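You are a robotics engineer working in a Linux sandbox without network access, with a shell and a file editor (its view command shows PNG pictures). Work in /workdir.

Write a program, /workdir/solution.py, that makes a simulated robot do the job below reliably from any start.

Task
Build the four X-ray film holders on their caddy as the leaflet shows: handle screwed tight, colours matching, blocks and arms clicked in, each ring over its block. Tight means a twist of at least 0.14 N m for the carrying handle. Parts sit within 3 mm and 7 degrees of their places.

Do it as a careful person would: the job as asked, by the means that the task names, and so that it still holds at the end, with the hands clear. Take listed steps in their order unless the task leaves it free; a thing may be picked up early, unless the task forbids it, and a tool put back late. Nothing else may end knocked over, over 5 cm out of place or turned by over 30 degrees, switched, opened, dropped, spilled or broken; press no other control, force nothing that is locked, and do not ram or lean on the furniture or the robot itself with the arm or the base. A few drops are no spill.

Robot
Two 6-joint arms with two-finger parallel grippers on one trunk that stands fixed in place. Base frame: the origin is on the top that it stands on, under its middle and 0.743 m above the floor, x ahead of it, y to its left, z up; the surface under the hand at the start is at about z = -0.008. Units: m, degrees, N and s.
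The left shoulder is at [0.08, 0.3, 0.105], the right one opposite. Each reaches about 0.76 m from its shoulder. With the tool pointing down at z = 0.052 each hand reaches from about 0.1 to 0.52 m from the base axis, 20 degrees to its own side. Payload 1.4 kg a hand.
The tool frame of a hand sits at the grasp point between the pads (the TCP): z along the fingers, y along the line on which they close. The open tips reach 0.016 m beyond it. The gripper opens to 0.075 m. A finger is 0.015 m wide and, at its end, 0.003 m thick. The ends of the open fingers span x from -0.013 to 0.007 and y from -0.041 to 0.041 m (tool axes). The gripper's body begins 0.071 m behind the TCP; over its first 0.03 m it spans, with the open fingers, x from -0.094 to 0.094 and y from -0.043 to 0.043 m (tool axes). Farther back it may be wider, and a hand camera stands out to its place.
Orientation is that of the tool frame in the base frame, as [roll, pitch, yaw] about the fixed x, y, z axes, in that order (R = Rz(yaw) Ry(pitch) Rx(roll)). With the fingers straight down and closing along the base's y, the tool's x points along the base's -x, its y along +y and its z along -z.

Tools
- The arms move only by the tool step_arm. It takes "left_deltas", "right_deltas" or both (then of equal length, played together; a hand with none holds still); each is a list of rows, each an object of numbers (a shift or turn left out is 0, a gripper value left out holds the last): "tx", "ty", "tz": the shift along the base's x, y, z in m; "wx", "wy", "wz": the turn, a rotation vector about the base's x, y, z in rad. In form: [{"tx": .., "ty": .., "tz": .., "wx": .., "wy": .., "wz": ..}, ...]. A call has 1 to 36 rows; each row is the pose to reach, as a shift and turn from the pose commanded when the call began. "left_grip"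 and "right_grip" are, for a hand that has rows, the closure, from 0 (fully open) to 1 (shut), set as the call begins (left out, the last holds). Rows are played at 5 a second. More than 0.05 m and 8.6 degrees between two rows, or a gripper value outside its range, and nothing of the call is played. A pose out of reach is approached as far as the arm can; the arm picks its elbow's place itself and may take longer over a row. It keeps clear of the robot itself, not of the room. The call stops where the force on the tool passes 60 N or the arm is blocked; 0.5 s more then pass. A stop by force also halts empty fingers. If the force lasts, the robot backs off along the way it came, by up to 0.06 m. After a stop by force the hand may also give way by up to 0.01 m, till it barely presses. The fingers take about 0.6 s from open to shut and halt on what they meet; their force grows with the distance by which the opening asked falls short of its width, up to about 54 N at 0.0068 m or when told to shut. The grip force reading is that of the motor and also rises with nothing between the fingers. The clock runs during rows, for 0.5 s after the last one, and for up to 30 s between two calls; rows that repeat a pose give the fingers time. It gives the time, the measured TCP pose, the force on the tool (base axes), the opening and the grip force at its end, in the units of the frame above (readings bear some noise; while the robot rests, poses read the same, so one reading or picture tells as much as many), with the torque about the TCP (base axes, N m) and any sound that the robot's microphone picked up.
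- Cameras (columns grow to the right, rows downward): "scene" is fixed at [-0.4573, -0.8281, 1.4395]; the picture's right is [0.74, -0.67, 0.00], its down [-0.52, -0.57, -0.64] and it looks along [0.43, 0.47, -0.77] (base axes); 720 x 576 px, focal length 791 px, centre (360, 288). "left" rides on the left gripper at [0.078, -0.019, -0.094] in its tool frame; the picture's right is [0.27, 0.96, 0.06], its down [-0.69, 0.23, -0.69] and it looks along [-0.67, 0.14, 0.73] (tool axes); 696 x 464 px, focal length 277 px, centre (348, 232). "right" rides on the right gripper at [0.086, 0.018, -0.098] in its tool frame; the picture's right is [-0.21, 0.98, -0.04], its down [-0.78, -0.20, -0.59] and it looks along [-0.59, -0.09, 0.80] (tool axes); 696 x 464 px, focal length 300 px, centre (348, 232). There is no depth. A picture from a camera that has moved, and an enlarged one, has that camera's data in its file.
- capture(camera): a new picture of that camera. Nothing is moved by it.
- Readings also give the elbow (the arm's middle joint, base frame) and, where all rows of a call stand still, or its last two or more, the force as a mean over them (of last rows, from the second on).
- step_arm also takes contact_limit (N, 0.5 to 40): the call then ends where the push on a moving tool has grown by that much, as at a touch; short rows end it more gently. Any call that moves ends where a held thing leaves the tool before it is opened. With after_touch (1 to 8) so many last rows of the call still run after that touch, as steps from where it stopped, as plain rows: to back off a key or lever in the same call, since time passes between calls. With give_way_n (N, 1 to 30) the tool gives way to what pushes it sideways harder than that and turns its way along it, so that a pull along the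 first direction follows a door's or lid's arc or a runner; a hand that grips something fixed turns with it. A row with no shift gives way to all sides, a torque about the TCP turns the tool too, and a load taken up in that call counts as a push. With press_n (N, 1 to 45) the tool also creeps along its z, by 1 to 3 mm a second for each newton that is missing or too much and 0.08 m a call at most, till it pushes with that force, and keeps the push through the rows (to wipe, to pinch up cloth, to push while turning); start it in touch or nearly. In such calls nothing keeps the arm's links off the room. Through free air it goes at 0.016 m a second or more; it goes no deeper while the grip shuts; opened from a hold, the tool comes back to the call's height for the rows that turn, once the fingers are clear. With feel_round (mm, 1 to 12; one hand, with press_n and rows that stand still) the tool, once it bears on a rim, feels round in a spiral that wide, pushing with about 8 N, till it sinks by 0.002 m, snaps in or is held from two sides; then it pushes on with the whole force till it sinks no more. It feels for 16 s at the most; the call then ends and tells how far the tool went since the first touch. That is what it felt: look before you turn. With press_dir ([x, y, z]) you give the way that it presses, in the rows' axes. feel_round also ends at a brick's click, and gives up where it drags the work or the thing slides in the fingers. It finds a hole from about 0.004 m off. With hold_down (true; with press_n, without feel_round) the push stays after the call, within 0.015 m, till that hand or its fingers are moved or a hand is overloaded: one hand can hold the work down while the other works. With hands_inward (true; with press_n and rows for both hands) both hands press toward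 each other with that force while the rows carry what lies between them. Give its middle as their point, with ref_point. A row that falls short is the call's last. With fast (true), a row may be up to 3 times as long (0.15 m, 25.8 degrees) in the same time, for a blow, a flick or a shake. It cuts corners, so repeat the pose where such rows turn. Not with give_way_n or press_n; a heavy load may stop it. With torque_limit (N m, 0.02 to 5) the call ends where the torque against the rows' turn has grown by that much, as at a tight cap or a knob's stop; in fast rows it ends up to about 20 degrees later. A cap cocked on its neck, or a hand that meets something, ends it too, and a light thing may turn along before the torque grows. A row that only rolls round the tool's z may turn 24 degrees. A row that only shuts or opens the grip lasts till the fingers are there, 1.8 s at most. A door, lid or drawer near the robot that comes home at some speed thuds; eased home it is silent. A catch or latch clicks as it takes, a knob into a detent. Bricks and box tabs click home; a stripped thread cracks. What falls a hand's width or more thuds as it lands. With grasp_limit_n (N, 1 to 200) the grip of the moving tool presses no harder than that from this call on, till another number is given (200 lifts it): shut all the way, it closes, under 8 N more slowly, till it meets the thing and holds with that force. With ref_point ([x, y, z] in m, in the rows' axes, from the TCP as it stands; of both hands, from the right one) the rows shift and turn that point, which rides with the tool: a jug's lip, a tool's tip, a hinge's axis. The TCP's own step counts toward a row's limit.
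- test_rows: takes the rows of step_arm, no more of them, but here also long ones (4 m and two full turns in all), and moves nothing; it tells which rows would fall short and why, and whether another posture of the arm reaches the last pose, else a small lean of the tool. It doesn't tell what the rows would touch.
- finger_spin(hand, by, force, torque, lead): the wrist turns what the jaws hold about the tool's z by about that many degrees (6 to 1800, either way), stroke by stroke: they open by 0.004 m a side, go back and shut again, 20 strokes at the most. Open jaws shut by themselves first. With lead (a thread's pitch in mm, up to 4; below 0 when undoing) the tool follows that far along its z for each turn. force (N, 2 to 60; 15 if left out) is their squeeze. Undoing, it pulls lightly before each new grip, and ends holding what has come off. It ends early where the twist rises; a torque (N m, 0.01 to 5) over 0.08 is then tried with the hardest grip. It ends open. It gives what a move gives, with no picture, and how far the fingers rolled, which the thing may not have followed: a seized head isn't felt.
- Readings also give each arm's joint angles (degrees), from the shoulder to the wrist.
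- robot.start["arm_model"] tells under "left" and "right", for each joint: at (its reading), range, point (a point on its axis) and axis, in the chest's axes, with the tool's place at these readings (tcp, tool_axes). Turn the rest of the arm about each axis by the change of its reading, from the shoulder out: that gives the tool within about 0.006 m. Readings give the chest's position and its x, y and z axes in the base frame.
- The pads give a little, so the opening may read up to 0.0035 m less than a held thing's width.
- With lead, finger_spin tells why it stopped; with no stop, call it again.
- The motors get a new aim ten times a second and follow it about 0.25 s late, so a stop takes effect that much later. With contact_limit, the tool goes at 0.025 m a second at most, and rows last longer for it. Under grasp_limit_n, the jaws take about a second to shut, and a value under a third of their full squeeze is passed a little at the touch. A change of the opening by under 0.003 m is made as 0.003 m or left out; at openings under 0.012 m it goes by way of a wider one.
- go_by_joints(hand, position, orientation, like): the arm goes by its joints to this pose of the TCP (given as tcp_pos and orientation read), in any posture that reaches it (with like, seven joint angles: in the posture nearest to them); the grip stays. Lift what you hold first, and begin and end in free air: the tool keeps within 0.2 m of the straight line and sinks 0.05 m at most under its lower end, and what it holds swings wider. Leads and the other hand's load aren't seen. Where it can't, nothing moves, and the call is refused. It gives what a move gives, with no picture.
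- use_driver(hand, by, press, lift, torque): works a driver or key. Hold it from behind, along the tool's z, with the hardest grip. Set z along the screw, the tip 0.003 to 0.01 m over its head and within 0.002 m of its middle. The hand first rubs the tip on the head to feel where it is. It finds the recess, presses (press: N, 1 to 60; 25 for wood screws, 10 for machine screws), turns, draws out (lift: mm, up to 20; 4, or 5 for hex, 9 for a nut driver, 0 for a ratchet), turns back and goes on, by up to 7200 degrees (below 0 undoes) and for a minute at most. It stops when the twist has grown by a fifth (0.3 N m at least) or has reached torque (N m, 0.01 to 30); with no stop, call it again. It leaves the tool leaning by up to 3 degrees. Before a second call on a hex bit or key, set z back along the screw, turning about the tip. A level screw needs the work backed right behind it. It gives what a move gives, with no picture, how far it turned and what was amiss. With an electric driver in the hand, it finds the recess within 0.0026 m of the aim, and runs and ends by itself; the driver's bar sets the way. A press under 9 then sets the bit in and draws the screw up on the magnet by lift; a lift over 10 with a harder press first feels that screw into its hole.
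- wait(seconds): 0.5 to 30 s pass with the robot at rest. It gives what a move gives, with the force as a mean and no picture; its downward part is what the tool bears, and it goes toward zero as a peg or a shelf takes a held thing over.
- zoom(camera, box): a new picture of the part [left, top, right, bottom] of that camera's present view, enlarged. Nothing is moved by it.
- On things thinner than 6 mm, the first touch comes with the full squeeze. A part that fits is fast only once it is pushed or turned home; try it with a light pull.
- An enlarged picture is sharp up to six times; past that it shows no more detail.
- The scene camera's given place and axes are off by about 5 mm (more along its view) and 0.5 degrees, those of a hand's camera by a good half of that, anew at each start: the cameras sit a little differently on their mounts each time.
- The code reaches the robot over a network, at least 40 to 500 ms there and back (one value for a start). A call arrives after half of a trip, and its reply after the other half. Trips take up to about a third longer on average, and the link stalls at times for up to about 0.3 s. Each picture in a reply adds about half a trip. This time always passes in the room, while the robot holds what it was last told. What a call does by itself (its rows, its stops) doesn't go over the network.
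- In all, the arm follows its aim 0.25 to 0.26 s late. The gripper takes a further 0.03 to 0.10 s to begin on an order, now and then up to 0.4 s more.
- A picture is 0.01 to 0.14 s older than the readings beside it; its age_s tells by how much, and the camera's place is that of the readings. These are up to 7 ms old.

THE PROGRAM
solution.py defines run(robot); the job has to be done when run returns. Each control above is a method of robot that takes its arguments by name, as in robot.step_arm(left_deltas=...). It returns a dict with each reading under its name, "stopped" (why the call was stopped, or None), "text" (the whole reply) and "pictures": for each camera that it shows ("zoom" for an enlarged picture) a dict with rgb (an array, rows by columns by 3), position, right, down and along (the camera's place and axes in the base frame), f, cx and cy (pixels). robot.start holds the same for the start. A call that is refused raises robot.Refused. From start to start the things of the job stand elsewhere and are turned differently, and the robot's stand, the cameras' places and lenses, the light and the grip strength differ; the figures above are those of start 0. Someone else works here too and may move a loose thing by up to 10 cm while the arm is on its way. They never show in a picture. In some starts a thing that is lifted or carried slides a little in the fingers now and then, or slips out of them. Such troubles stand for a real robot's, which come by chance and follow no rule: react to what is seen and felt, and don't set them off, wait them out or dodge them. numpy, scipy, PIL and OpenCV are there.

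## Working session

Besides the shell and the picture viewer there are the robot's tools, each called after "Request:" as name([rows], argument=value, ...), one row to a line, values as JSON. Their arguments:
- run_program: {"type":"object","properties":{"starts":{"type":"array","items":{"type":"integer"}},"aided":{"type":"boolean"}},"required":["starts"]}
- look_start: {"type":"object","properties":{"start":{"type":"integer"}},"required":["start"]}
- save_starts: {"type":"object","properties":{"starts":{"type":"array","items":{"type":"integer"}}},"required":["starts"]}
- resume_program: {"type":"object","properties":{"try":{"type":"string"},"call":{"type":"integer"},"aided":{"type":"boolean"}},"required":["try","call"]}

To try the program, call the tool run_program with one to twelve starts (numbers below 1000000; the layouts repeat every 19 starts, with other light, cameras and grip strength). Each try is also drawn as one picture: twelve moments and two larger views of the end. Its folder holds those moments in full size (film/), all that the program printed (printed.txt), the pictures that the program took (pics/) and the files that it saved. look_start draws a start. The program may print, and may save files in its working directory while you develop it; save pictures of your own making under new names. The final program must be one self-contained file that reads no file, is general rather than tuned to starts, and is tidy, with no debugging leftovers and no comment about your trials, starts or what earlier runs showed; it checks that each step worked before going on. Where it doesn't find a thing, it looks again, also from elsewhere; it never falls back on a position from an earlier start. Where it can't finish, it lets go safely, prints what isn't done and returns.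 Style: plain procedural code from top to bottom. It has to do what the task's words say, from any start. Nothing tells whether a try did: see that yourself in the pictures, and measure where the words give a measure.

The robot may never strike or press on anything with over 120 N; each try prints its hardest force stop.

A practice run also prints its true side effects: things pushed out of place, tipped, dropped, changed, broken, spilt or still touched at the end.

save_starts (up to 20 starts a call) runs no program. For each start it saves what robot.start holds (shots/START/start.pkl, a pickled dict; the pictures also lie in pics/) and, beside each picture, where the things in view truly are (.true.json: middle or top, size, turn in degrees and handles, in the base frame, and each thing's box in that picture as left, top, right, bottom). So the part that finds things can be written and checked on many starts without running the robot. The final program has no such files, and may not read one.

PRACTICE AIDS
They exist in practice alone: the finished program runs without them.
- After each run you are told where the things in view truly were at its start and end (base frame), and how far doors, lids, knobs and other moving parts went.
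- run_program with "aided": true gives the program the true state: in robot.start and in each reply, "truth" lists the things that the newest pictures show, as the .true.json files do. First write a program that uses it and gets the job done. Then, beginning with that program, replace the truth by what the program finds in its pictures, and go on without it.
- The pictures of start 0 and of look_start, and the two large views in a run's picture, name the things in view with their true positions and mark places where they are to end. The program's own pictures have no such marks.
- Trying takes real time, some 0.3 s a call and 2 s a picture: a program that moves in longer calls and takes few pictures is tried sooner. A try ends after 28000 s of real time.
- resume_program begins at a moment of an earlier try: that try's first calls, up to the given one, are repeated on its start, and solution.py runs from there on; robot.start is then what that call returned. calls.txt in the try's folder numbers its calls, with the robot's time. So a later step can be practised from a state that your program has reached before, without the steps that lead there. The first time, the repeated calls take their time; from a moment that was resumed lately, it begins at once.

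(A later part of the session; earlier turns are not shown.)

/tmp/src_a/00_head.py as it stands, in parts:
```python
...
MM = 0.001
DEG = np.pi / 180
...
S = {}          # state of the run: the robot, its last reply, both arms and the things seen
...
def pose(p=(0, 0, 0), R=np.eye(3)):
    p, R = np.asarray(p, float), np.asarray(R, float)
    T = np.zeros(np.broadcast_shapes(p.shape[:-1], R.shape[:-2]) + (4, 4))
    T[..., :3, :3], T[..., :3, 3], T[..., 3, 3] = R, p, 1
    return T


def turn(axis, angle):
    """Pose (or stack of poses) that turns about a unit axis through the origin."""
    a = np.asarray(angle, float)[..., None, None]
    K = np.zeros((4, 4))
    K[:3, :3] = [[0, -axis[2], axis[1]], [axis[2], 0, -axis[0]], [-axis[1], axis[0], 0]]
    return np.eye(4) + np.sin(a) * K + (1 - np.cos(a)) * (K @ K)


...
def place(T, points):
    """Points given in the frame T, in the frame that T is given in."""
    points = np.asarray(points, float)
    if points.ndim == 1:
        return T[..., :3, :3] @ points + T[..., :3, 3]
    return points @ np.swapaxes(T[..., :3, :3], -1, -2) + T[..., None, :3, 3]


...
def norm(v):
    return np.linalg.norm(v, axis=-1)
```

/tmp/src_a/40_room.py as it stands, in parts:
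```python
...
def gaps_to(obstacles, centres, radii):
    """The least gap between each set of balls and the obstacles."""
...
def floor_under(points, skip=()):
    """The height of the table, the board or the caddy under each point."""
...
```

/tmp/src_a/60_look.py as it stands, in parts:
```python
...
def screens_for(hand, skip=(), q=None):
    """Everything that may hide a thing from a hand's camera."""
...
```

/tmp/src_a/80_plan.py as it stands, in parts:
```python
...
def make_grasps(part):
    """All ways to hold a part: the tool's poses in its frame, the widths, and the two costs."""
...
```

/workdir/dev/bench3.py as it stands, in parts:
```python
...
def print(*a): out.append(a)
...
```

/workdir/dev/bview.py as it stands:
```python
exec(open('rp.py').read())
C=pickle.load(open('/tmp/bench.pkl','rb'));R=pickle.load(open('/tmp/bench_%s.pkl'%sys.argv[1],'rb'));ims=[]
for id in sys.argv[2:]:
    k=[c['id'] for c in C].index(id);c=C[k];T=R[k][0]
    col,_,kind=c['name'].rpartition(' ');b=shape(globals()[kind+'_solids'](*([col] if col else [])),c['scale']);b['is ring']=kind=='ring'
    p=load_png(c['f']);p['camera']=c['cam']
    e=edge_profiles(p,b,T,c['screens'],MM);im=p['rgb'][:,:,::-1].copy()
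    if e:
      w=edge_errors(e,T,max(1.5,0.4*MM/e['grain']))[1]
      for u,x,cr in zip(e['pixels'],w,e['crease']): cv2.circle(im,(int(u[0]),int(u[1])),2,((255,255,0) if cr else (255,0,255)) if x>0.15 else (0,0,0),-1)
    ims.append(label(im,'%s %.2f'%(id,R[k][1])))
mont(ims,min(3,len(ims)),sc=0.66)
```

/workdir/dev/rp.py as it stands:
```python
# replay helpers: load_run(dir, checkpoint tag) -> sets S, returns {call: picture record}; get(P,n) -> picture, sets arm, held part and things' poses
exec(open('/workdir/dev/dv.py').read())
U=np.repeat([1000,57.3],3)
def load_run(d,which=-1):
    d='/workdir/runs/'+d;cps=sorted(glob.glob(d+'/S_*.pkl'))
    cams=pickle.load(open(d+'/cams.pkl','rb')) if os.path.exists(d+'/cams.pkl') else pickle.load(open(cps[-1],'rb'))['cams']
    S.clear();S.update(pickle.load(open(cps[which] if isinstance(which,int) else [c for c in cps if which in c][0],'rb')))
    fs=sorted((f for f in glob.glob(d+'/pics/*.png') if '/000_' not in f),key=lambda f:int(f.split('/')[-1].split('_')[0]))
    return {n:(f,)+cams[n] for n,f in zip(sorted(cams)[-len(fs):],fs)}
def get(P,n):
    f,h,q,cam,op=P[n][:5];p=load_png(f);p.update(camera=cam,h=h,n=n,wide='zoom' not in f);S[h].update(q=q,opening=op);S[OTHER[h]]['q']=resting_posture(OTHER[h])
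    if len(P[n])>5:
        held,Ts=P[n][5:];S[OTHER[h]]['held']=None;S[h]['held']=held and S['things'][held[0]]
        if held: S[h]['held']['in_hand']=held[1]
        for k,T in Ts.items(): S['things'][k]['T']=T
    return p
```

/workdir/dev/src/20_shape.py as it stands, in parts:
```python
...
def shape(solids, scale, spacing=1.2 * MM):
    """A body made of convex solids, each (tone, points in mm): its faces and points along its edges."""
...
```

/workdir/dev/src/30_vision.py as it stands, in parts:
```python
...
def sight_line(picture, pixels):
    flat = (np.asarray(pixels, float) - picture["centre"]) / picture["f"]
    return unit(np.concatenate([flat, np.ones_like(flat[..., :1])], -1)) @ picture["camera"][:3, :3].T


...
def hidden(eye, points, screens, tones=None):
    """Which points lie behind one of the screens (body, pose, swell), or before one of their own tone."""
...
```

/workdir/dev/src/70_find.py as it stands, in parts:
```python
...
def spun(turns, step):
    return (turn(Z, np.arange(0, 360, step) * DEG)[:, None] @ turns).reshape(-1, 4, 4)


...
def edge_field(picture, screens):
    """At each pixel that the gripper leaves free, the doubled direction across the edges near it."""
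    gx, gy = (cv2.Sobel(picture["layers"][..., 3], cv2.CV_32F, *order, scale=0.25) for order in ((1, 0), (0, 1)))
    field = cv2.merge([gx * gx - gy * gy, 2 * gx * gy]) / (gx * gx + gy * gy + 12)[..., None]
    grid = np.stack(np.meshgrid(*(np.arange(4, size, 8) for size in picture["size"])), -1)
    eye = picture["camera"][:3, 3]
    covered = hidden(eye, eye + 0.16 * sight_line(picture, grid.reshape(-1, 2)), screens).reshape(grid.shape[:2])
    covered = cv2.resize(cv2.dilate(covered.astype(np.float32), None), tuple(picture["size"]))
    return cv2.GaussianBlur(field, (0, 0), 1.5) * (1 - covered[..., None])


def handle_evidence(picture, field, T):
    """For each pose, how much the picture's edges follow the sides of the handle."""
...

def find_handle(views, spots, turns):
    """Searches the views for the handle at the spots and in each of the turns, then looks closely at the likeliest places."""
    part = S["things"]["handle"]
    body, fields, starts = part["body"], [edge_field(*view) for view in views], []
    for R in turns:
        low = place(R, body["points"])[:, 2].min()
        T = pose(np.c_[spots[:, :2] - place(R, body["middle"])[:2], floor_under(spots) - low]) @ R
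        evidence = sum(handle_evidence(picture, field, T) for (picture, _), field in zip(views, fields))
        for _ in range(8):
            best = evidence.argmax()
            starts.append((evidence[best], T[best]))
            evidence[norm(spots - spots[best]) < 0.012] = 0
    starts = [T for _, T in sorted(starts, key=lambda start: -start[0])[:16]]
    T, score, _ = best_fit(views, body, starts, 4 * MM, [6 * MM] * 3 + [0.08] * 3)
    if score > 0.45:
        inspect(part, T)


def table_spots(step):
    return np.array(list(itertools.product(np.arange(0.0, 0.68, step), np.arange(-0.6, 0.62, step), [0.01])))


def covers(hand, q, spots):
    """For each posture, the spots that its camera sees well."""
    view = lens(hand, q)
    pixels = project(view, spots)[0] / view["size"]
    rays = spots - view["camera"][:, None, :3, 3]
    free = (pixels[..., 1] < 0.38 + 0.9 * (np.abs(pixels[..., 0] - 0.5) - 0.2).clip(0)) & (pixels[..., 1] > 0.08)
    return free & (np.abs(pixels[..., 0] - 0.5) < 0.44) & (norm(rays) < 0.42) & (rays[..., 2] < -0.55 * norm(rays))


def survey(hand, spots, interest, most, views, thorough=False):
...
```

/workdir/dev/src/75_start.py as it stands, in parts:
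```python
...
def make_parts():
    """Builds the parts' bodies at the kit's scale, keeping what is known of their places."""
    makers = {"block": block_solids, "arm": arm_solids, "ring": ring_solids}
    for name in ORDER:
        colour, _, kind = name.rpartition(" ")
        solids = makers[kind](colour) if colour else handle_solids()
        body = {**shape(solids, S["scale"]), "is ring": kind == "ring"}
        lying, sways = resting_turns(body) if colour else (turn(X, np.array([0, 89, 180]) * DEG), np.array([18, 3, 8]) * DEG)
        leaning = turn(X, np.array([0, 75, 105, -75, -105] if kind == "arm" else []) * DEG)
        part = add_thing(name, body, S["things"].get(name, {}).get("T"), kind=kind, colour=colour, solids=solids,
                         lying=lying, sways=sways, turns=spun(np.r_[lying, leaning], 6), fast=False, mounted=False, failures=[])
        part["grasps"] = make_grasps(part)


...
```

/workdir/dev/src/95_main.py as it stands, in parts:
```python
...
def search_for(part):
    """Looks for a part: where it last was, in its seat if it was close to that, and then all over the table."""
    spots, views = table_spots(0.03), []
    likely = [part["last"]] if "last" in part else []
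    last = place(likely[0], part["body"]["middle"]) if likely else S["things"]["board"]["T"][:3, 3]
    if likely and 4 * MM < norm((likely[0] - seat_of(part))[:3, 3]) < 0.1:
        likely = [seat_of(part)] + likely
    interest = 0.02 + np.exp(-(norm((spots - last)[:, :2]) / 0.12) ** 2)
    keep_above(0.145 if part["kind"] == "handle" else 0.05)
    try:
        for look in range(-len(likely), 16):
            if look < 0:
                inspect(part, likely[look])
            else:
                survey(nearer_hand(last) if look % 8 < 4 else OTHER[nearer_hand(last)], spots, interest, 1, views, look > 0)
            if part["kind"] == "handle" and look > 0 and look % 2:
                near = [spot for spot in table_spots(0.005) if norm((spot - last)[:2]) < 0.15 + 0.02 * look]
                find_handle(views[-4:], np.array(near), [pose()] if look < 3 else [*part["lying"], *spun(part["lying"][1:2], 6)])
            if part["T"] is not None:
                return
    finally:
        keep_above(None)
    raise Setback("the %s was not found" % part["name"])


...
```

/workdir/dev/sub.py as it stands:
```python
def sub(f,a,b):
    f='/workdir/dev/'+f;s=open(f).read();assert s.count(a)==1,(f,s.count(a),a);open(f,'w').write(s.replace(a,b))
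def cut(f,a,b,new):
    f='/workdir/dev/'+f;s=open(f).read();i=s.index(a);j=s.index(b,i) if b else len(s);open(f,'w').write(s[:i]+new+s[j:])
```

View /tmp/m.png

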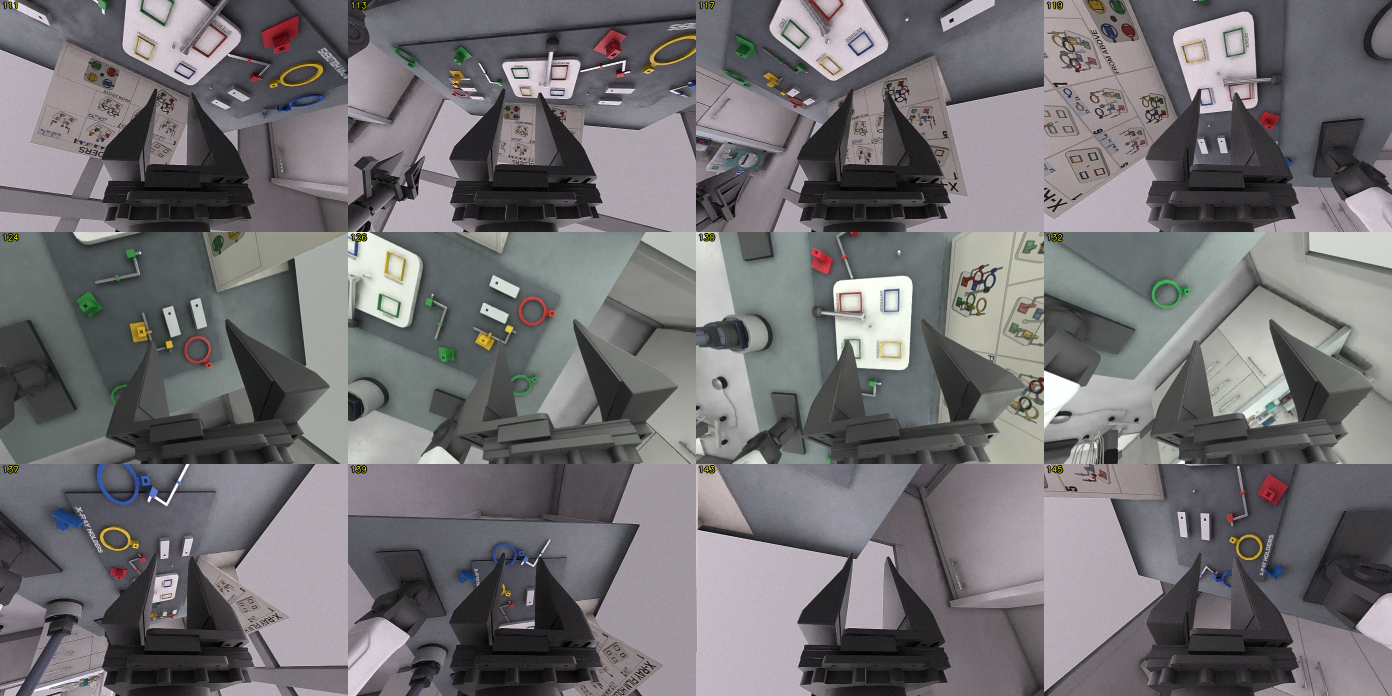

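```bash
cd /workdir/dev; python3 - <<'EOF'
from sub import *
cut('src/70_find.py','def find_handle','def covers','''def find_handle(views, spots, turns):
    """Searches the views for the handle at the spots and in each of the turns, then looks closely at the likeliest place."""
    part = S["things"]["handle"]
    body, fields, starts = part["body"], [edge_field(*view) for view in views], []
    for R in turns:
        ends = place(R, np.outer([-0.06, 0.06], Z))
        bottoms = [place(R, corners)[:, 2].min() for corners in body["corners"][::2]]
        heights = np.max([floor_under(spots + end) - bottom for end, bottom in zip(ends, bottoms)], 0)
        T = pose(np.c_[spots[:, :2] - place(R, body["middle"])[:2], heights]) @ R
        evidence = sum(handle_evidence(picture, field, T) for (picture, _), field in zip(views, fields))
        for wrong in part["not at"]:
            evidence[norm(place(T - wrong, np.outer([0, 0.12], Z))).max(1) < 0.02] = 0
        for _ in range(8):
            best = evidence.argmax()
            starts.append((evidence[best], T[best]))
            evidence[norm(spots - spots[best]) < 0.012] = 0
    starts = [T for _, T in sorted(starts, key=lambda start: -start[0])[:24]]
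    T, score, _ = best_fit(views, body, starts, 4 * MM, [6 * MM] * 3 + [0.08] * 3)
    if score > 0.45:
        inspect(part, T)
        part["not at"] = part["not at"][-3:] + [T] if part["T"] is None else []


def table_spots(step):
    """Places on the table that an arm can reach and that no furniture covers."""
    spots = np.array(list(itertools.product(np.arange(0.0, 0.68, step), np.arange(-0.6, 0.62, step), [0.01])))
    furniture = [(S["things"][name]["body"], S["things"][name]["T"]) for name in ("leaflet", "mast", "left foot", "right foot")]
    return spots[gaps_to(furniture, spots[:, None], 0.0) > 0]


''')
sub('src/70_find.py','''    covered = hidden(eye, eye + 0.16 * sight_line(picture, grid.reshape(-1, 2)), screens).reshape(grid.shape[:2])
    covered = cv2.resize(cv2.dilate(covered.astype(np.float32), None), tuple(picture["size"]))
''','''    rays, leaflet = sight_line(picture, grid.reshape(-1, 2)), S["things"]["leaflet"]
    covered = hidden(eye, eye + 0.16 * rays, screens) | hidden(eye, eye + rays, [(leaflet["body"], leaflet["T"], 0.0)])
    covered = cv2.resize(cv2.dilate(covered.reshape(grid.shape[:2]).astype(np.float32), None), tuple(picture["size"]))
''')
sub('src/70_find.py','that the gripper leaves free','that the gripper and the leaflet leave free')
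sub('src/75_start.py','''        part["grasps"] = make_grasps(part)
''','''        part.update({"grasps": make_grasps(part), "not at": []})
''')
EOF
cat > t2.py <<'EOF'
exec(open('rp.py').read())
P=load_run('028_start7',-1);make_parts()
ns=[n for n in sorted(P) if 106<n<330 and 'zoom' not in P[n][0]]
views=[]
for n in ns:
    p=get(P,n);views.append((p,screens_for(p['h'])))
part=S['things']['handle'];last=np.array([.35,.01,0])
_bf=best_fit
def best_fit(v,b,st,*a):
    r=_bf(v,b,st,*a);print('%.2f'%r[1],r[0][:3,3]*1000,r[0][:3,2],'n near',sum(norm(T[:2,3]-[.335,.035])<.025 and T[0,2]<-.9 for T in st),end=' ');return r
def inspect(p,T): pass
turns=[*part["lying"], *spun(turn(X,np.array([89])*DEG), 6)]
for k in range(4,30,2):
    t=time.time();sp=table_spots(0.005);sp=sp[norm((sp-last)[:,:2])<0.2];part['not at']=[]
    print(ns[k-4:k],end=' ');find_handle(views[k-4:k],sp,turns);print('%.1fs'%(time.time()-t))
EOF
python3 t2.py
```

```text
[111, 113, 117, 119] 0.89 [340.38  31.68  25.01] [-0.98  0.15 -0.09] n near 4 5.0s
[117, 119, 124, 126] 0.67 [344.88  30.59  26.53] [-0.99  0.12 -0.01] n near 1 4.6s
[124, 126, 130, 132] 0.77 [402.39  49.34 135.43] [-0.02  0.03 -1.  ] n near 0 3.5s
[130, 132, 137, 139] 0.70 [318.67  29.62 142.02] [-0.03 -0.02 -1.  ] n near 1 3.9s
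[137, 139, 143, 145] 0.56 [270.56 209.27  25.74] [ 0.43 -0.9   0.03] n near 0 3.2s
[143, 145, 150, 152] 0.66 [234.55 169.88   0.41] [-0.04  0.    1.  ] n near 0 2.5s
[150, 152, 154, 156] 0.59 [326.7  -55.96  13.12] [-0.01 -0.11  0.99] n near 0 2.5s
[154, 156, 163, 165] 0.88 [340.13  31.37  24.02] [-0.98  0.14 -0.11] n near 6 3.7s
[163, 165, 169, 171] 0.58 [353.75  19.54  15.85] [-0.97  0.21  0.08] n near 6 5.9s
[169, 171, 176, 178] 0.54 [204.26  57.82  21.9 ] [ 0.98 -0.22  0.01] n near 0 4.9s
[176, 178, 182, 184] 0.46 [250.67  39.17  23.59] [ 0.12 -0.99 -0.05] n near 0 3.6s
[182, 184, 189, 191] 0.56 [ 271.47 -162.86   -2.24] [-0.    0.02  1.  ] n near 0 2.4s
[189, 191, 195, 197] 0.51 [494.76 125.99  19.12] [-0.98 -0.16  0.06] n near 0 2.2s
```

```bash
cd /workdir/dev; python3 - <<'EOF'
from sub import *
sub('src/95_main.py','''                find_handle(views[-4:], np.array(near), [pose()] if look < 3 else [*part["lying"], *spun(part["lying"][1:2], 6)])
''','''                fallen = spun(turn(X, np.array([82, 89, 97]) * DEG), 6)
                find_handle(views[-4:], np.array(near), [pose()] if look < 3 else [*part["lying"], *fallen])
''')
EOF
./mk d_full.py; python3 -m pyflakes ../solution.py 2>/dev/null | head
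```

```text
(no output)
```

Request:
run_program(starts=[7,8,4,9,10,11,13,14,15,16,18], aided=true)

```text
start 7: the program ran to its end; ended at 1403 s after 734 calls; force stops 0; side effects: none; picture: runs/029_start7/film.png
truly, at the start (base frame, m): blue aiming ring middle [0.316, 0.385, 0.003], turned 4.0 degrees; yellow aiming ring middle [0.276, 0.271, 0.006], turned -24.0 degrees; red aiming ring middle [0.423, -0.376, 0.006], turned -73.0 degrees; green aiming ring middle [0.228, -0.423, 0.003], turned -38.0 degrees; carrying handle middle [0.387, 0.147, 0.063], turned -118.0 degrees; blue bite block middle [0.196, 0.324, 0.007], turned -35.0 degrees; blue aiming arm middle [0.394, 0.388, 0.002], turned 146.0 degrees; yellow bite block middle [0.304, -0.283, 0.015], turned -9.0 degrees; yellow aiming arm middle [0.344, -0.298, 0.006], turned 176.0 degrees; red aiming arm middle [0.311, 0.17, 0.006], turned 18.0 degrees; green bite block middle [0.229, -0.198, 0.015], turned -73.0 degrees; green aiming arm middle [0.311, -0.148, 0.006], turned -95.0 degrees; film holder work board middle [0.346, -0.021, 0.002], turned -92.0 degrees; holder caddy middle [0.347, 0.006, 0.012], turned -92.0 degrees; leaflet middle [0.605, -0.044, 0.124], turned -91.0 degrees
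truly, at the end (base frame, m): blue aiming ring middle [0.395, 0.069, 0.098], turned 89.0 degrees; yellow aiming ring middle [0.392, -0.057, 0.098], turned -91.0 degrees; red aiming ring middle [0.304, 0.071, 0.098], turned 89.0 degrees; green aiming ring middle [0.301, -0.055, 0.098], turned -92.0 degrees; carrying handle middle [0.348, 0.007, 0.077], turned -162.0 degrees; blue bite block middle [0.395, 0.059, 0.028], turned -91.0 degrees; blue aiming arm middle [0.395, 0.086, 0.084], turned -91.0 degrees; yellow bite block middle [0.392, -0.048, 0.028], turned -92.0 degrees; yellow aiming arm middle [0.392, -0.074, 0.084], turned -91.0 degrees; red bite block middle [0.303, 0.061, 0.028], turned -91.0 degrees; red aiming arm middle [0.304, 0.088, 0.084], turned -91.0 degrees; green bite block middle [0.301, -0.046, 0.028], turned -91.0 degrees; green aiming arm middle [0.3, -0.072, 0.084], turned -92.0 degrees

start 8: the program ran to its end; ended at 1547 s after 685 calls; force stops 0; side effects: none; picture: runs/029_start8/film.png
truly, at the start (base frame, m): blue aiming ring middle [0.451, 0.451, 0.011], turned -40.0 degrees; yellow aiming ring middle [0.489, -0.224, 0.011], turned -88.0 degrees; red aiming ring middle [0.232, 0.432, 0.011], turned 25.0 degrees; green aiming ring middle [0.249, -0.258, 0.011], turned -180.0 degrees; carrying handle middle [0.409, 0.285, 0.068], turned -126.0 degrees; blue bite block middle [0.288, 0.334, 0.016], turned 119.0 degrees; blue aiming arm middle [0.336, 0.501, 0.009], turned -102.0 degrees; yellow bite block middle [0.261, -0.113, 0.02], turned -75.0 degrees; yellow aiming arm middle [0.536, -0.132, 0.008], turned 164.0 degrees; red bite block middle [0.147, 0.227, 0.012], turned 58.0 degrees;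 red aiming arm middle [0.338, 0.362, 0.011], turned 15.0 degrees; green bite block middle [0.367, -0.252, 0.02], turned 79.0 degrees; green aiming arm middle [0.42, -0.149, 0.058], turned -87.0 degrees; holder caddy middle [0.36, 0.135, 0.017], turned -87.0 degrees; film holder work board middle [0.362, 0.108, 0.008], turned -87.0 degrees; leaflet middle [0.616, 0.123, 0.129], turned -87.0 degrees
truly, at the end (base frame, m): blue aiming ring middle [0.401, 0.2, 0.102], turned 93.0 degrees; yellow aiming ring middle [0.409, 0.075, 0.103], turned -87.0 degrees; red aiming ring middle [0.311, 0.195, 0.102], turned 94.0 degrees; green aiming ring middle [0.318, 0.07, 0.102], turned -87.0 degrees; carrying handle middle [0.36, 0.135, 0.082], turned 95.0 degrees; blue bite block middle [0.402, 0.191, 0.034], turned -87.0 degrees; blue aiming arm middle [0.4, 0.217, 0.089], turned -87.0 degrees; yellow bite block middle [0.408, 0.085, 0.034], turned -87.0 degrees; yellow aiming arm middle [0.41, 0.059, 0.089], turned -87.0 degrees; red bite block middle [0.311, 0.185, 0.034], turned -87.0 degrees; red aiming arm middle [0.31, 0.211, 0.089], turned -86.0 degrees; green bite block middle [0.318, 0.079, 0.034], turned -87.0 degrees; holder caddy middle [0.36, 0.135, 0.017], turned -87.0 degrees; film holder work board middle [0.362, 0.108, 0.008], turned -87.0 degrees; leaflet middle [0.616, 0.123, 0.129], turned -87.0 degrees

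start 4: the program ran to its end; ended at 1230 s after 643 calls; force stops 0; side effects: none; picture: runs/029_start4/film.png
truly, at the start (base frame, m): blue aiming ring middle [0.36, 0.414, 0.008], turned 128.0 degrees; yellow aiming ring middle [0.382, -0.32, 0.008], turned -168.0 degrees; red aiming ring middle [0.159, 0.411, 0.006], turned -95.0 degrees; green aiming ring middle [0.263, -0.248, 0.008], turned -37.0 degrees; carrying handle middle [0.379, 0.218, 0.065], turned -30.0 degrees; blue bite block middle [0.186, 0.332, 0.013], turned 55.0 degrees; blue aiming arm middle [0.446, 0.28, 0.008], turned -171.0 degrees; yellow bite block middle [0.493, -0.227, 0.014], turned 115.0 degrees; yellow aiming arm middle [0.445, -0.163, 0.008], turned -4.0 degrees; red bite block middle [0.249, 0.431, 0.017], turned 147.0 degrees; red aiming arm middle [0.461, 0.366, 0.008], turned 43.0 degrees; green bite block middle [0.165, -0.184, 0.013], turned 126.0 degrees; green aiming arm middle [0.274, -0.138, 0.008], turned -23.0 degrees; holder caddy middle [0.323, 0.084, 0.014], turned -89.0 degrees; film holder work board middle [0.324, 0.058, 0.005], turned -89.0 degrees; leaflet middle [0.593, 0.07, 0.126], turned -90.0 degrees
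truly, at the end (base frame, m): blue aiming ring middle [0.367, 0.148, 0.099], turned 92.0 degrees; yellow aiming ring middle [0.37, 0.023, 0.099], turned -90.0 degrees; red aiming ring middle [0.277, 0.146, 0.099], turned 91.0 degrees; green aiming ring middle [0.28, 0.021, 0.099], turned -87.0 degrees; carrying handle middle [0.323, 0.084, 0.078], turned -143.0 degrees; blue bite block middle [0.367, 0.138, 0.03], turned -88.0 degrees; blue aiming arm middle [0.366, 0.165, 0.085], turned -88.0 degrees; yellow bite block middle [0.37, 0.033, 0.03], turned -88.0 degrees; yellow aiming arm middle [0.37, 0.006, 0.085], turned -90.0 degrees; red bite block middle [0.277, 0.136, 0.03], turned -89.0 degrees; red aiming arm middle [0.276, 0.162, 0.085], turned -89.0 degrees; green bite block middle [0.279, 0.03, 0.03], turned -89.0 degrees; green aiming arm middle [0.28, 0.004, 0.085], turned -87.0 degrees; holder caddy middle [0.323, 0.084, 0.014], turned -89.0 degrees; leaflet middle [0.593, 0.07, 0.126], turned -90.0 degrees; film holder work board middle [0.324, 0.058, 0.005], turned -89.0 degrees

start 9: the program ran to its end; ended at 1544 s after 781 calls; force stops 0; side effects: none; picture: runs/029_start9/film.png
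truly, at the start (base frame, m): blue aiming ring middle [0.503, 0.325, 0.005], turned -84.0 degrees; yellow aiming ring middle [0.381, -0.367, 0.007], turned 168.0 degrees; red aiming ring middle [0.279, 0.353, 0.007], turned 95.0 degrees; green aiming ring middle [0.184, -0.421, 0.005], turned 109.0 degrees; carrying handle middle [0.391, 0.136, 0.065], turned -102.0 degrees; blue bite block middle [0.203, 0.305, 0.011], turned -179.0 degrees; blue aiming arm middle [0.427, 0.365, 0.006], turned -177.0 degrees; yellow bite block middle [0.201, 0.207, 0.015], turned -136.0 degrees; yellow aiming arm middle [0.364, -0.422, 0.006], turned 21.0 degrees; red bite block middle [0.299, -0.213, 0.015], turned -175.0 degrees; red aiming arm middle [0.402, 0.209, 0.007], turned -173.0 degrees; green bite block middle [0.193, -0.209, 0.015], turned -63.0 degrees; green aiming arm middle [0.29, -0.305, 0.007], turned 103.0 degrees; leaflet middle [0.592, -0.071, 0.124], turned -94.0 degrees; film holder work board middle [0.33, -0.026, 0.003], turned -93.0 degrees; holder caddy middle [0.331, 0.001, 0.012], turned -93.0 degrees
truly, at the end (base frame, m): blue aiming ring middle [0.381, 0.063, 0.1], turned 87.0 degrees; yellow aiming ring middle [0.374, -0.065, 0.1], turned -93.0 degrees; red aiming ring middle [0.288, 0.068, 0.1], turned 87.0 degrees; green aiming ring middle [0.282, -0.06, 0.1], turned -94.0 degrees; carrying handle middle [0.331, 0.001, 0.079], turned 177.0 degrees; blue bite block middle [0.38, 0.053, 0.029], turned -93.0 degrees; blue aiming arm middle [0.381, 0.08, 0.085], turned -93.0 degrees; yellow bite block middle [0.375, -0.055, 0.029], turned -93.0 degrees; yellow aiming arm middle [0.373, -0.082, 0.085], turned -93.0 degrees; red bite block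 middle [0.288, 0.058, 0.029], turned -93.0 degrees; red aiming arm middle [0.289, 0.085, 0.085], turned -93.0 degrees; green bite block middle [0.282, -0.05, 0.029], turned -93.0 degrees; green aiming arm middle [0.281, -0.077, 0.085], turned -94.0 degrees; leaflet middle [0.592, -0.071, 0.124], turned -94.0 degrees

start 10: the program ran to its end; ended at 1182 s after 632 calls; force stops 0; side effects: none; picture: runs/029_start10/film.png
truly, at the start (base frame, m): blue aiming ring middle [0.192, -0.249, 0.006], turned 166.0 degrees; yellow aiming ring middle [0.357, -0.29, 0.006], turned 54.0 degrees; red aiming ring middle [0.251, 0.391, 0.006], turned 81.0 degrees; green aiming ring middle [0.38, 0.446, 0.006], turned 120.0 degrees; carrying handle middle [0.418, 0.231, 0.062], turned -75.0 degrees; blue bite block middle [0.215, 0.31, 0.006], turned 119.0 degrees; blue aiming arm middle [0.487, 0.336, 0.006], turned -130.0 degrees; yellow bite block middle [0.3, -0.157, 0.014], turned 175.0 degrees; yellow aiming arm middle [0.458, -0.239, 0.004], turned -123.0 degrees; red bite block middle [0.254, 0.216, 0.014], turned -8.0 degrees; red aiming arm middle [0.335, 0.348, 0.006], turned -86.0 degrees; green bite block middle [0.105, -0.022, 0.007], turned 108.0 degrees; green aiming arm middle [0.446, -0.316, -0.002], turned -100.0 degrees; holder caddy middle [0.356, 0.104, 0.011], turned -96.0 degrees; film holder work board middle [0.354, 0.078, 0.002], turned -96.0 degrees; leaflet middle [0.613, 0.04, 0.124], turned -96.0 degrees
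truly, at the end (base frame, m): blue aiming ring middle [0.408, 0.16, 0.095], turned 84.0 degrees; yellow aiming ring middle [0.396, 0.037, 0.095], turned -96.0 degrees; red aiming ring middle [0.319, 0.169, 0.096], turned 84.0 degrees; green aiming ring middle [0.307, 0.046, 0.095], turned -97.0 degrees; carrying handle middle [0.357, 0.103, 0.075], turned 73.0 degrees; blue bite block middle [0.406, 0.151, 0.028], turned -95.0 degrees; blue aiming arm middle [0.409, 0.177, 0.082], turned -96.0 degrees; yellow bite block middle [0.396, 0.047, 0.028], turned -96.0 degrees; yellow aiming arm middle [0.394, 0.021, 0.082], turned -96.0 degrees; red bite block middle [0.318, 0.159, 0.028], turned -96.0 degrees; red aiming arm middle [0.32, 0.185, 0.082], turned -96.0 degrees; green bite block middle [0.308, 0.055, 0.028], turned -96.0 degrees; green aiming arm middle [0.305, 0.03, 0.082], turned -97.0 degrees; holder caddy middle [0.357, 0.103, 0.011], turned -95.0 degrees; film holder work board middle [0.354, 0.078, 0.002], turned -96.0 degrees

start 11: the program ran to its end; ended at 1383 s after 650 calls; force stops 0; side effects: none; picture: runs/029_start11/film.png
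truly, at the start (base frame, m): blue aiming ring middle [0.515, 0.286, 0.007], turned -91.0 degrees; yellow aiming ring middle [0.381, -0.402, 0.006], turned 68.0 degrees; red aiming ring middle [0.256, 0.398, 0.0], turned 11.0 degrees; green aiming ring middle [0.192, -0.347, 0.005], turned 63.0 degrees; carrying handle middle [0.432, 0.134, 0.062], turned -52.0 degrees; blue bite block middle [0.284, 0.231, 0.012], turned -150.0 degrees; blue aiming arm middle [0.429, 0.336, 0.007], turned -177.0 degrees; yellow bite block middle [0.263, -0.181, 0.016], turned 96.0 degrees; yellow aiming arm middle [0.46, -0.412, 0.004], turned -13.0 degrees; red bite block middle [0.226, 0.278, 0.014], turned -120.0 degrees; red aiming arm middle [0.39, 0.208, 0.013], turned -84.0 degrees; green bite block middle [0.323, -0.283, 0.016], turned 163.0 degrees; green aiming arm middle [0.494, -0.278, 0.005], turned -43.0 degrees; film holder work board middle [0.363, -0.016, 0.004], turned -92.0 degrees; holder caddy middle [0.364, 0.01, 0.013], turned -92.0 degrees; leaflet middle [0.618, -0.027, 0.126], turned -92.0 degrees
truly, at the end (base frame, m): blue aiming ring middle [0.412, 0.069, 0.096], turned 88.0 degrees; yellow aiming ring middle [0.406, -0.052, 0.096], turned -93.0 degrees; red aiming ring middle [0.324, 0.073, 0.096], turned 87.0 degrees; green aiming ring middle [0.318, -0.048, 0.096], turned -93.0 degrees; carrying handle middle [0.365, 0.011, 0.075], turned -22.0 degrees; blue bite block middle [0.411, 0.06, 0.029], turned -92.0 degrees; blue aiming arm middle [0.412, 0.085, 0.082], turned -92.0 degrees; yellow aiming arm middle [0.405, -0.068, 0.082], turned -93.0 degrees; red bite block middle [0.324, 0.064, 0.029], turned -93.0 degrees; red aiming arm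 middle [0.325, 0.089, 0.082], turned -93.0 degrees; green aiming arm middle [0.317, -0.064, 0.082], turned -93.0 degrees

start 13: the program ran to its end; ended at 1613 s after 750 calls; force stops 0; side effects: none; picture: runs/029_start13/film.png
truly, at the start (base frame, m): blue aiming ring middle [0.426, 0.309, 0.007], turned -51.0 degrees; yellow aiming ring middle [0.356, -0.379, 0.007], turned -66.0 degrees; red aiming ring middle [0.162, 0.121, -0.001], turned 140.0 degrees; green aiming ring middle [0.186, -0.363, 0.007], turned -49.0 degrees; carrying handle middle [0.444, 0.108, 0.063], turned -160.0 degrees; blue bite block middle [0.327, -0.247, 0.011], turned 180.0 degrees; blue aiming arm middle [0.338, 0.324, 0.005], turned 2.0 degrees; yellow bite block middle [0.288, 0.182, 0.015], turned -58.0 degrees; yellow aiming arm middle [0.419, -0.344, 0.007], turned -176.0 degrees; red bite block middle [0.243, -0.2, 0.015], turned -33.0 degrees; red aiming arm middle [0.403, 0.203, 0.017], turned 84.0 degrees; green bite block middle [0.304, 0.265, 0.015], turned 144.0 degrees; green aiming arm middle [0.308, -0.166, 0.007], turned -130.0 degrees; film holder work board middle [0.355, -0.043, 0.003], turned -96.0 degrees; holder caddy middle [0.358, -0.016, 0.012], turned -96.0 degrees; leaflet middle [0.609, -0.068, 0.125], turned -96.0 degrees
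truly, at the end (base frame, m): blue aiming ring middle [0.409, 0.04, 0.097], turned 84.0 degrees; yellow aiming ring middle [0.396, -0.083, 0.097], turned -96.0 degrees; red aiming ring middle [0.32, 0.05, 0.097], turned 84.0 degrees; green aiming ring middle [0.306, -0.073, 0.097], turned -97.0 degrees; blue bite block middle [0.408, 0.031, 0.029], turned -96.0 degrees; blue aiming arm middle [0.411, 0.057, 0.083], turned -96.0 degrees; yellow aiming arm middle [0.394, -0.099, 0.083], turned -96.0 degrees; red bite block middle [0.319, 0.041, 0.029], turned -96.0 degrees; red aiming arm middle [0.322, 0.066, 0.083], turned -96.0 degrees; green aiming arm middle [0.304, -0.09, 0.083], turned -97.0 degrees

start 14: the program ran to its end; ended at 1426 s after 615 calls; force stops 0; side effects: none; picture: runs/029_start14/film.png
truly, at the start (base frame, m): blue aiming ring middle [0.425, 0.431, 0.006], turned 158.0 degrees; yellow aiming ring middle [0.443, -0.314, 0.007], turned -93.0 degrees; red aiming ring middle [0.242, 0.356, 0.009], turned 179.0 degrees; green aiming ring middle [0.192, -0.341, 0.009], turned 179.0 degrees; carrying handle middle [0.354, 0.217, 0.066], turned 68.0 degrees; blue bite block middle [0.179, 0.192, 0.014], turned 33.0 degrees; blue aiming arm middle [0.4, 0.277, 0.056], turned -2.0 degrees; yellow bite block middle [0.371, -0.282, 0.018], turned 89.0 degrees; yellow aiming arm middle [0.314, -0.291, 0.01], turned 171.0 degrees; red bite block middle [0.163, 0.253, 0.018], turned 90.0 degrees; red aiming arm middle [0.301, 0.275, 0.01], turned 31.0 degrees; green bite block middle [0.216, -0.204, 0.018], turned 54.0 degrees; green aiming arm middle [0.287, -0.212, 0.01], turned -27.0 degrees; holder caddy middle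 [0.298, 0.06, 0.015], turned -92.0 degrees; film holder work board middle [0.297, 0.033, 0.006], turned -92.0 degrees; leaflet middle [0.557, 0.016, 0.128], turned -92.0 degrees
truly, at the end (base frame, m): blue aiming ring middle [0.347, 0.121, 0.1], turned 88.0 degrees; yellow aiming ring middle [0.343, -0.003, 0.1], turned -93.0 degrees; red aiming ring middle [0.258, 0.125, 0.1], turned 88.0 degrees; green aiming ring middle [0.253, 0.001, 0.1], turned -91.0 degrees; carrying handle middle [0.3, 0.061, 0.079], turned -121.0 degrees; blue bite block middle [0.347, 0.112, 0.032], turned -92.0 degrees; blue aiming arm middle [0.348, 0.138, 0.086], turned -92.0 degrees; yellow bite block middle [0.343, 0.006, 0.032], turned -91.0 degrees; yellow aiming arm middle [0.342, -0.02, 0.086], turned -93.0 degrees; red bite block middle [0.257, 0.115, 0.032], turned -93.0 degrees; red aiming arm middle [0.259, 0.141, 0.086], turned -92.0 degrees; green bite block middle [0.253, 0.01, 0.032], turned -93.0 degrees; green aiming arm middle [0.252, -0.016, 0.086], turned -91.0 degrees; holder caddy middle [0.3, 0.061, 0.015], turned -92.0 degrees

start 15: the program ran to its end; ended at 1232 s after 604 calls; force stops 0; side effects: none; picture: runs/029_start15/film.png
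truly, at the start (base frame, m): blue aiming ring middle [0.326, -0.207, 0.011], turned 37.0 degrees; yellow aiming ring middle [0.438, 0.5, 0.011], turned -43.0 degrees; red aiming ring middle [0.236, 0.459, 0.011], turned 87.0 degrees; green aiming ring middle [0.218, -0.292, 0.008], turned 44.0 degrees; carrying handle middle [0.394, 0.292, 0.068], turned 86.0 degrees; blue bite block middle [0.265, 0.38, 0.015], turned 45.0 degrees; blue aiming arm middle [0.395, 0.327, 0.014], turned 111.0 degrees; yellow bite block middle [0.476, -0.295, 0.016], turned -22.0 degrees; yellow aiming arm middle [0.394, -0.148, 0.017], turned -96.0 degrees; red bite block middle [0.146, 0.192, 0.012], turned -120.0 degrees; red aiming arm middle [0.33, 0.329, 0.011], turned 18.0 degrees; green bite block middle [0.134, -0.082, 0.012], turned -5.0 degrees; green aiming arm middle [0.507, -0.145, 0.008], turned -179.0 degrees; holder caddy middle [0.357, 0.139, 0.016], turned -90.0 degrees; film holder work board middle [0.357, 0.112, 0.007], turned -90.0 degrees; leaflet middle [0.626, 0.126, 0.129], turned -90.0 degrees
truly, at the end (base frame, m): blue aiming ring middle [0.327, -0.206, 0.011], turned 37.0 degrees; yellow aiming ring middle [0.439, 0.5, 0.011], turned -43.0 degrees; red aiming ring middle [0.236, 0.459, 0.011], turned 87.0 degrees; green aiming ring middle [0.218, -0.292, 0.008], turned 44.0 degrees; carrying handle middle [0.148, 0.027, 0.078], turned -101.0 degrees; blue bite block middle [0.209, -0.011, 0.032], turned -172.0 degrees; blue aiming arm middle [0.233, -0.008, 0.089], turned -172.0 degrees; yellow bite block middle [0.102, -0.025, 0.027], turned -172.0 degrees; yellow aiming arm middle [0.073, -0.028, 0.081], turned -173.0 degrees; red bite block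 middle [0.197, 0.08, 0.032], turned -173.0 degrees; red aiming arm middle [0.33, 0.33, 0.011], turned 18.0 degrees; green bite block middle [0.091, 0.066, 0.027], turned -172.0 degrees; green aiming arm middle [0.508, -0.145, 0.008], turned -180.0 degrees; film holder work board middle [0.357, 0.112, 0.007], turned -90.0 degrees; leaflet middle [0.626, 0.126, 0.129], turned -90.0 degrees; holder caddy middle [0.151, 0.028, 0.013], turned -172.0 degrees
CRASH

start 16: the program ran to its end; ended at 1297 s after 704 calls; force stops 0; side effects: none; picture: runs/029_start16/film.png
truly, at the start (base frame, m): blue aiming ring middle [0.495, 0.268, 0.005], turned 135.0 degrees; yellow aiming ring middle [0.386, -0.473, 0.003], turned -174.0 degrees; red aiming ring middle [0.234, 0.313, 0.006], turned -47.0 degrees; green aiming ring middle [0.132, -0.464, -0.002], turned 13.0 degrees; carrying handle middle [0.396, 0.086, 0.062], turned 59.0 degrees; blue bite block middle [0.083, 0.069, 0.002], turned 164.0 degrees; blue aiming arm middle [0.333, 0.271, 0.006], turned -5.0 degrees; yellow bite block middle [0.291, -0.38, 0.014], turned -109.0 degrees; yellow aiming arm middle [0.404, -0.391, 0.004], turned -77.0 degrees; red bite block middle [0.2, 0.222, 0.014], turned -124.0 degrees; red aiming arm middle [0.405, 0.306, 0.003], turned 55.0 degrees; green aiming arm middle [0.235, -0.416, 0.006], turned 62.0 degrees; film holder work board middle [0.303, -0.065, 0.002], turned -97.0 degrees; leaflet middle [0.572, -0.082, 0.124], turned -97.0 degrees; holder caddy middle [0.307, -0.039, 0.011], turned -97.0 degrees
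truly, at the end (base frame, m): blue aiming ring middle [0.366, 0.017, 0.096], turned 81.0 degrees; yellow aiming ring middle [0.345, -0.106, 0.096], turned -100.0 degrees; red aiming ring middle [0.277, 0.032, 0.096], turned 80.0 degrees; green aiming ring middle [0.256, -0.091, 0.096], turned -101.0 degrees; carrying handle middle [0.311, -0.037, 0.075], turned 17.0 degrees; blue bite block middle [0.364, 0.007, 0.028], turned -100.0 degrees; blue aiming arm middle [0.368, 0.033, 0.082], turned -99.0 degrees; yellow bite block middle [0.346, -0.097, 0.028], turned -100.0 degrees; yellow aiming arm middle [0.342, -0.122, 0.082], turned -100.0 degrees; red bite block middle [0.275, 0.022, 0.028], turned -99.0 degrees; red aiming arm middle [0.279, 0.048, 0.082], turned -100.0 degrees; green bite block middle [0.258, -0.082, 0.028], turned -100.0 degrees; leaflet middle [0.572, -0.082, 0.124], turned -97.0 degrees

start 18: the program ran to its end; ended at 940 s after 315 calls; force stops 0; side effects: none; picture: runs/029_start18/film.png
truly, at the start (base frame, m): blue aiming ring middle [0.507, 0.315, 0.006], turned -92.0 degrees; yellow aiming ring middle [0.284, -0.301, 0.006], turned -103.0 degrees; red aiming ring middle [0.281, 0.366, 0.003], turned 114.0 degrees; green aiming ring middle [0.377, -0.383, 0.006], turned 159.0 degrees; carrying handle middle [0.444, 0.129, 0.061], turned -50.0 degrees; blue bite block middle [0.216, 0.242, 0.006], turned 109.0 degrees; blue aiming arm middle [0.533, 0.214, 0.002], turned 66.0 degrees; yellow bite block middle [0.327, -0.193, 0.014], turned 143.0 degrees; yellow aiming arm middle [0.515, -0.351, -0.002], turned 130.0 degrees; red bite block middle [0.207, 0.095, 0.007], turned 167.0 degrees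; red aiming arm middle [0.363, 0.172, 0.006], turned -2.0 degrees; green aiming arm middle [0.41, -0.254, 0.006], turned -26.0 degrees; film holder work board middle [0.363, -0.037, 0.002], turned -93.0 degrees; holder caddy middle [0.364, -0.01, 0.011], turned -93.0 degrees; leaflet middle [0.63, -0.059, 0.124], turned -94.0 degrees
truly, at the end (base frame, m): blue aiming ring middle [0.507, 0.315, 0.006], turned -92.0 degrees; yellow aiming ring middle [0.284, -0.301, 0.006], turned -103.0 degrees; red aiming ring middle [0.281, 0.366, 0.003], turned 114.0 degrees; green aiming ring middle [0.377, -0.383, 0.006], turned 159.0 degrees; blue bite block middle [0.216, 0.242, 0.006], turned 109.0 degrees; blue aiming arm middle [0.533, 0.214, 0.002], turned 66.0 degrees; yellow bite block middle [0.327, -0.193, 0.014], turned 143.0 degrees; yellow aiming arm middle [0.515, -0.351, -0.002], turned 130.0 degrees; red bite block middle [0.207, 0.095, 0.007], turned 167.0 degrees; red aiming arm middle [0.363, 0.172, 0.006], turned -2.0 degrees; green aiming arm middle [0.41, -0.254, 0.006], turned -26.0 degrees; holder caddy middle [0.364, -0.01, 0.011], turned -93.0 degrees
CRASH
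```

```bash
cd /workdir/dev; ./chk 029; ./sb 029 | grep -v "torque grew" | cut -c1-130
```

```text
029_start10 snaps 8 plans 22 setbacks 2 last: 1394 1140 609 red ring
029_start11 snaps 8 plans 25 setbacks 2 last: 1552 1332 625 red ring
029_start13 snaps 8 plans 23 setbacks 3 last: 1784 1561 727 red ring
029_start14 snaps 8 plans 23 setbacks 3 last: 1669 1366 589 red ring
029_start15 snaps 7 plans 18 setbacks 10 last:  910 747 361 blue arm
029_start16 snaps 8 plans 23 setbacks 3 last: 1324 1103 586 red ring
029_start18 snaps 0 plans 0 setbacks 4 last:  236 209 105 handle
029_start4 snaps 8 plans 21 setbacks 1 last: 1415 1166 610 red ring
029_start7 snaps 8 plans 23 setbacks 3 last: 1568 1346 706 red ring
029_start8 snaps 8 plans 22 setbacks 1 last: 1789 1501 662 red ring
029_start9 snaps 8 plans 28 setbacks 5 last: 1724 1496 758 red ring
# 029_start10 1436 1178 631 
 tight 1342 0.48 @163
 S:green block is not seen in fingers @205
 S:there is no room for hand at green arm @422
# 029_start11 1595 1378 649 
 tight 1380 0.57 @150
 S:no clear way for left arm @380,454
# 029_start13 1823 1608 749 
 missing ['handle'] @106
 tight 1418 0.76 @254
 S:yellow block lies otherwise than it did @323,325
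 S:blue block lies otherwise than it did @367
# 029_start14 1720 1422 614 
 tight 1230 0.45 @136
 !! row 2 (row 2: arm would meet robot's body; short by 0.005 m and 1.0 degrees) @188
 !! row 1 (row 1: arm would meet robot's body; short by 0.005 m and 1.0 degrees) @189
 !! row 1 (row 1: arm would meet robot's body; short by 0.004 m and 1.0 degrees) @190
 !! row 1 (row 1: arm would meet robot's body; short by 0.003 m and 1.0 degrees) @191
 !! row 4 (row 4: joint 6 at its end (1 is at shoulder); short by 0.007 m and 1.0 degre @192
 !! row 1 (row 1: joint 6 at its end (1 is at shoulder); short by 0.017 m and 2.0 degre @196
 S:left arm did not get where it was sent @198
 S:blue block lies otherwise than it did @261
 S:red arm lies otherwise than it did @443
# 029_start15 
 tight 1140 0.66 @154
 S:blue block lies otherwise than it did @264
 S:there is no room for hand at yellow arm @296
 S:blue arm lies otherwise than it did @364
 S:caddy is not where it was @393,417,447
 S:blue arm is not where it was @514
 S:blue arm was not found @559
 S:caddy is not where it was @585
 !! {'heard': 'pop, pop'} @587
 left arm did not get where it was sent @588
 !! {'stopped': 'stopped in row 25 (left hand): held thing left tool; commanded pose is @590
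 !! {'stopped in row 25 (left hand)': 'held thing left tool; commanded pose is now meas @590
 left arm did not get where it was sent @591
 S:caddy was not found @604
 len(same)>7 or same[-1]-same[0]>450: raise RuntimeError('dev stop') @if
 dev stop @RuntimeError:
# 029_start16 1559 1291 703 
 tight 1065 0.43 @156
 S:blue block is not where it was @258
 S:there is no room for hand at blue arm @337
 S:red ring did not go in @670
# 029_start18 
 missing ['handle'] @105
 S:handle was not found @160,208,264,315
 len(same)>7 or same[-1]-same[0]>450: raise RuntimeError('dev stop') @if
 dev stop @RuntimeError:
# 029_start4 1487 1226 642 
 tight 1237 0.57 @131
 S:blue block lies otherwise than it did @248
# 029_start7 1633 1398 733 
 missing ['blue ring', 'green ring'] @117
 tight 1462 0.45 @204
 S:no clear way for right arm @363
 S:red arm lies otherwise than it did @525
 S:yellow ring is not where it was @626
# 029_start8 1834 1543 684 
 missing ['handle'] @106
 tight 1132 0.52 @172
 S:blue block lies otherwise than it did @286
# 029_start9 1773 1540 780 
 missing ['yellow ring'] @120
 tight 1222 0.45 @212
 S:blue block lies otherwise than it did @303
 S:no clear way for left arm @436
 !! {'stopped': 'stopped in row 9 (left hand): held thing left tool; commanded pose is @575
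 !! {'stopped in row 9 (left hand)': 'held thing left tool; commanded pose is now measu @575
 S:left arm did not get where it was sent @576
 S:blue ring lies otherwise than it did @697,699
```

```bash
cd /workdir/dev; ./lg 029_start15 345 420 | grep -v -E "^[0-9]+ (line|down)" | cut -c1-110; ./show 3 0.6 029_start15 393r 395r 417r
```

```text
345 push 13 [-1.17 1.02 -2.73 0.22 0.59 -0.47] [1.9, -2.1, 12.9]
350 fit ['yellow arm'] 0.95 0.00 [404.23 77.2 48.14] up [-0. -0. 1.]
350 seat [ 0.85 1.37 0.25 0.21 0.14 -0.05]
353 work [-0.9 -0. -0.28 -0.01 -0.01 -0.03] 0.96
355 tips [ 0.81 -0.73 3.71 -0.49 -0.62 -0.21] [4.1, -2.2, 5.9]
356 push 12 [ 0.07 0.21 -1.19 0.15 0.02 -0. ] [0.3, -0.8, 11.9]
357 push 22 [ 0.26 1.15 -2.87 0.32 0.18 0.02] [-0.3, -0.4, 20.9]
358 push 30 [-1.41 1.95 -9.31 0.8 0.98 0.01] [-1.6, 0.8, 27.7]
359 !! {'heard': 'snap'}
359 push 37 [ -2.33 0.63 -11.43 0.99 1.13 -0.04] [-1.3, 1.4, 34.0]
361 blue arm
361 plan left w11 lean +42>-45 stand 1 [1.0 3.7|0.3 0.2]
364 fit ['blue arm'] 0.68 0.00 [423.71 358.53 9.12] up [-0.11 0.98 0.14]
364 fit ['blue arm'] 0.93 0.46 [428.72 358.31 12.92] up [-0.07 1. -0. ]
364 seen [ 1.02 2.66 -5.06 4.5 -1.91 -3.58] open 20.0 19.7
364 SETBACK the blue arm lies otherwise than it did
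364 plan left w14 lean +23>+27 tbl(9,49,t0) [0.6 4.5|0.6 0.2]
366 fit ['blue arm'] 0.83 0.00 [428.23 357.73 12.47] up [-0.07 1. -0. ]
366 fit ['blue arm'] 0.84 0.41 [428.67 358.09 12.05] up [-0.08 1. -0.01]
366 seen [-0. -0.49 1.17 0.55 -0.22 0.66] open 23.0 22.7
372 shut [ 2.97 0.53 4.37 0.85 -1.27 -0.88] open 13.0 13.7
376 hand [-2.22 0.69 1.93 -1.59 3.06 -1.35] 0.98 0.98 6
378 put [ 0.61 1.05 3.06 0.15 -0.11 -0.07]
381 plan left w11 lean -27>+68 SEAT [1.0 0.9|0.6 0.2]
383 fit ['blue arm'] 0.90 0.00 [ 94.86 496.91 5.07] up [-0.06 1. -0.01]
383 seen [ 1.66 0.81 2.3 -4.51 2.27 -1.6 ] open 19.9 19.7
389 shut [ 2.78 2.48 3.02 1.08 -0.12 0. ] open 9.8 10.7
393 hand [ 1.98 -0.11 1. 1.22 0.8 -0.09] 0.97 0.97 6
393 work [ 2.24 -1. 0.33 0.02 -0.01 -0.67] 0.58
393 SETBACK the caddy is not where it was
396 hand [ 0.44 0.34 0.07 -0.88 -0.12 0.11] 0.98 0.98 6
398 put [ 0.75 -0.44 1.99 0.21 0.12 -0.08]
405 work [ 0.1 -0.12 0.37 -0. -0.06 0. ] 0.97
405 plan left w11 lean -27>+68 SEAT [2.1 0.9|0.7 0.2]
407 fit ['blue arm'] 0.91 0.00 [174.34 436.82 5.09] up [-0.07 1. -0.01]
407 seen [ 0.6 -1.64 2.45 5.39 0.3 -0.16] open 19.7 19.7
413 shut [-3.2 -2.8 2.19 -0.97 1.26 -0.47] open 10.1 10.7
417 hand [-2.7 -2.47 -0.7 1.6 0.41 -3.17] 0.96 0.96 6
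417 work [-2.75 1.87 0.33 -0.05 0.02 -0.35] 0.54
417 SETBACK the caddy is not where it was
420 hand [ 0.37 0.35 0.06 -0.86 1.17 0.04] 0.98 0.98 6Traceback (most recent call last):
  File "/workdir/dev/pic", line 10, in <module>
    print(o if os.path.exists(o) and not c.endswith('r') else m[n])
                                                              ~^^^
KeyError: 395
```

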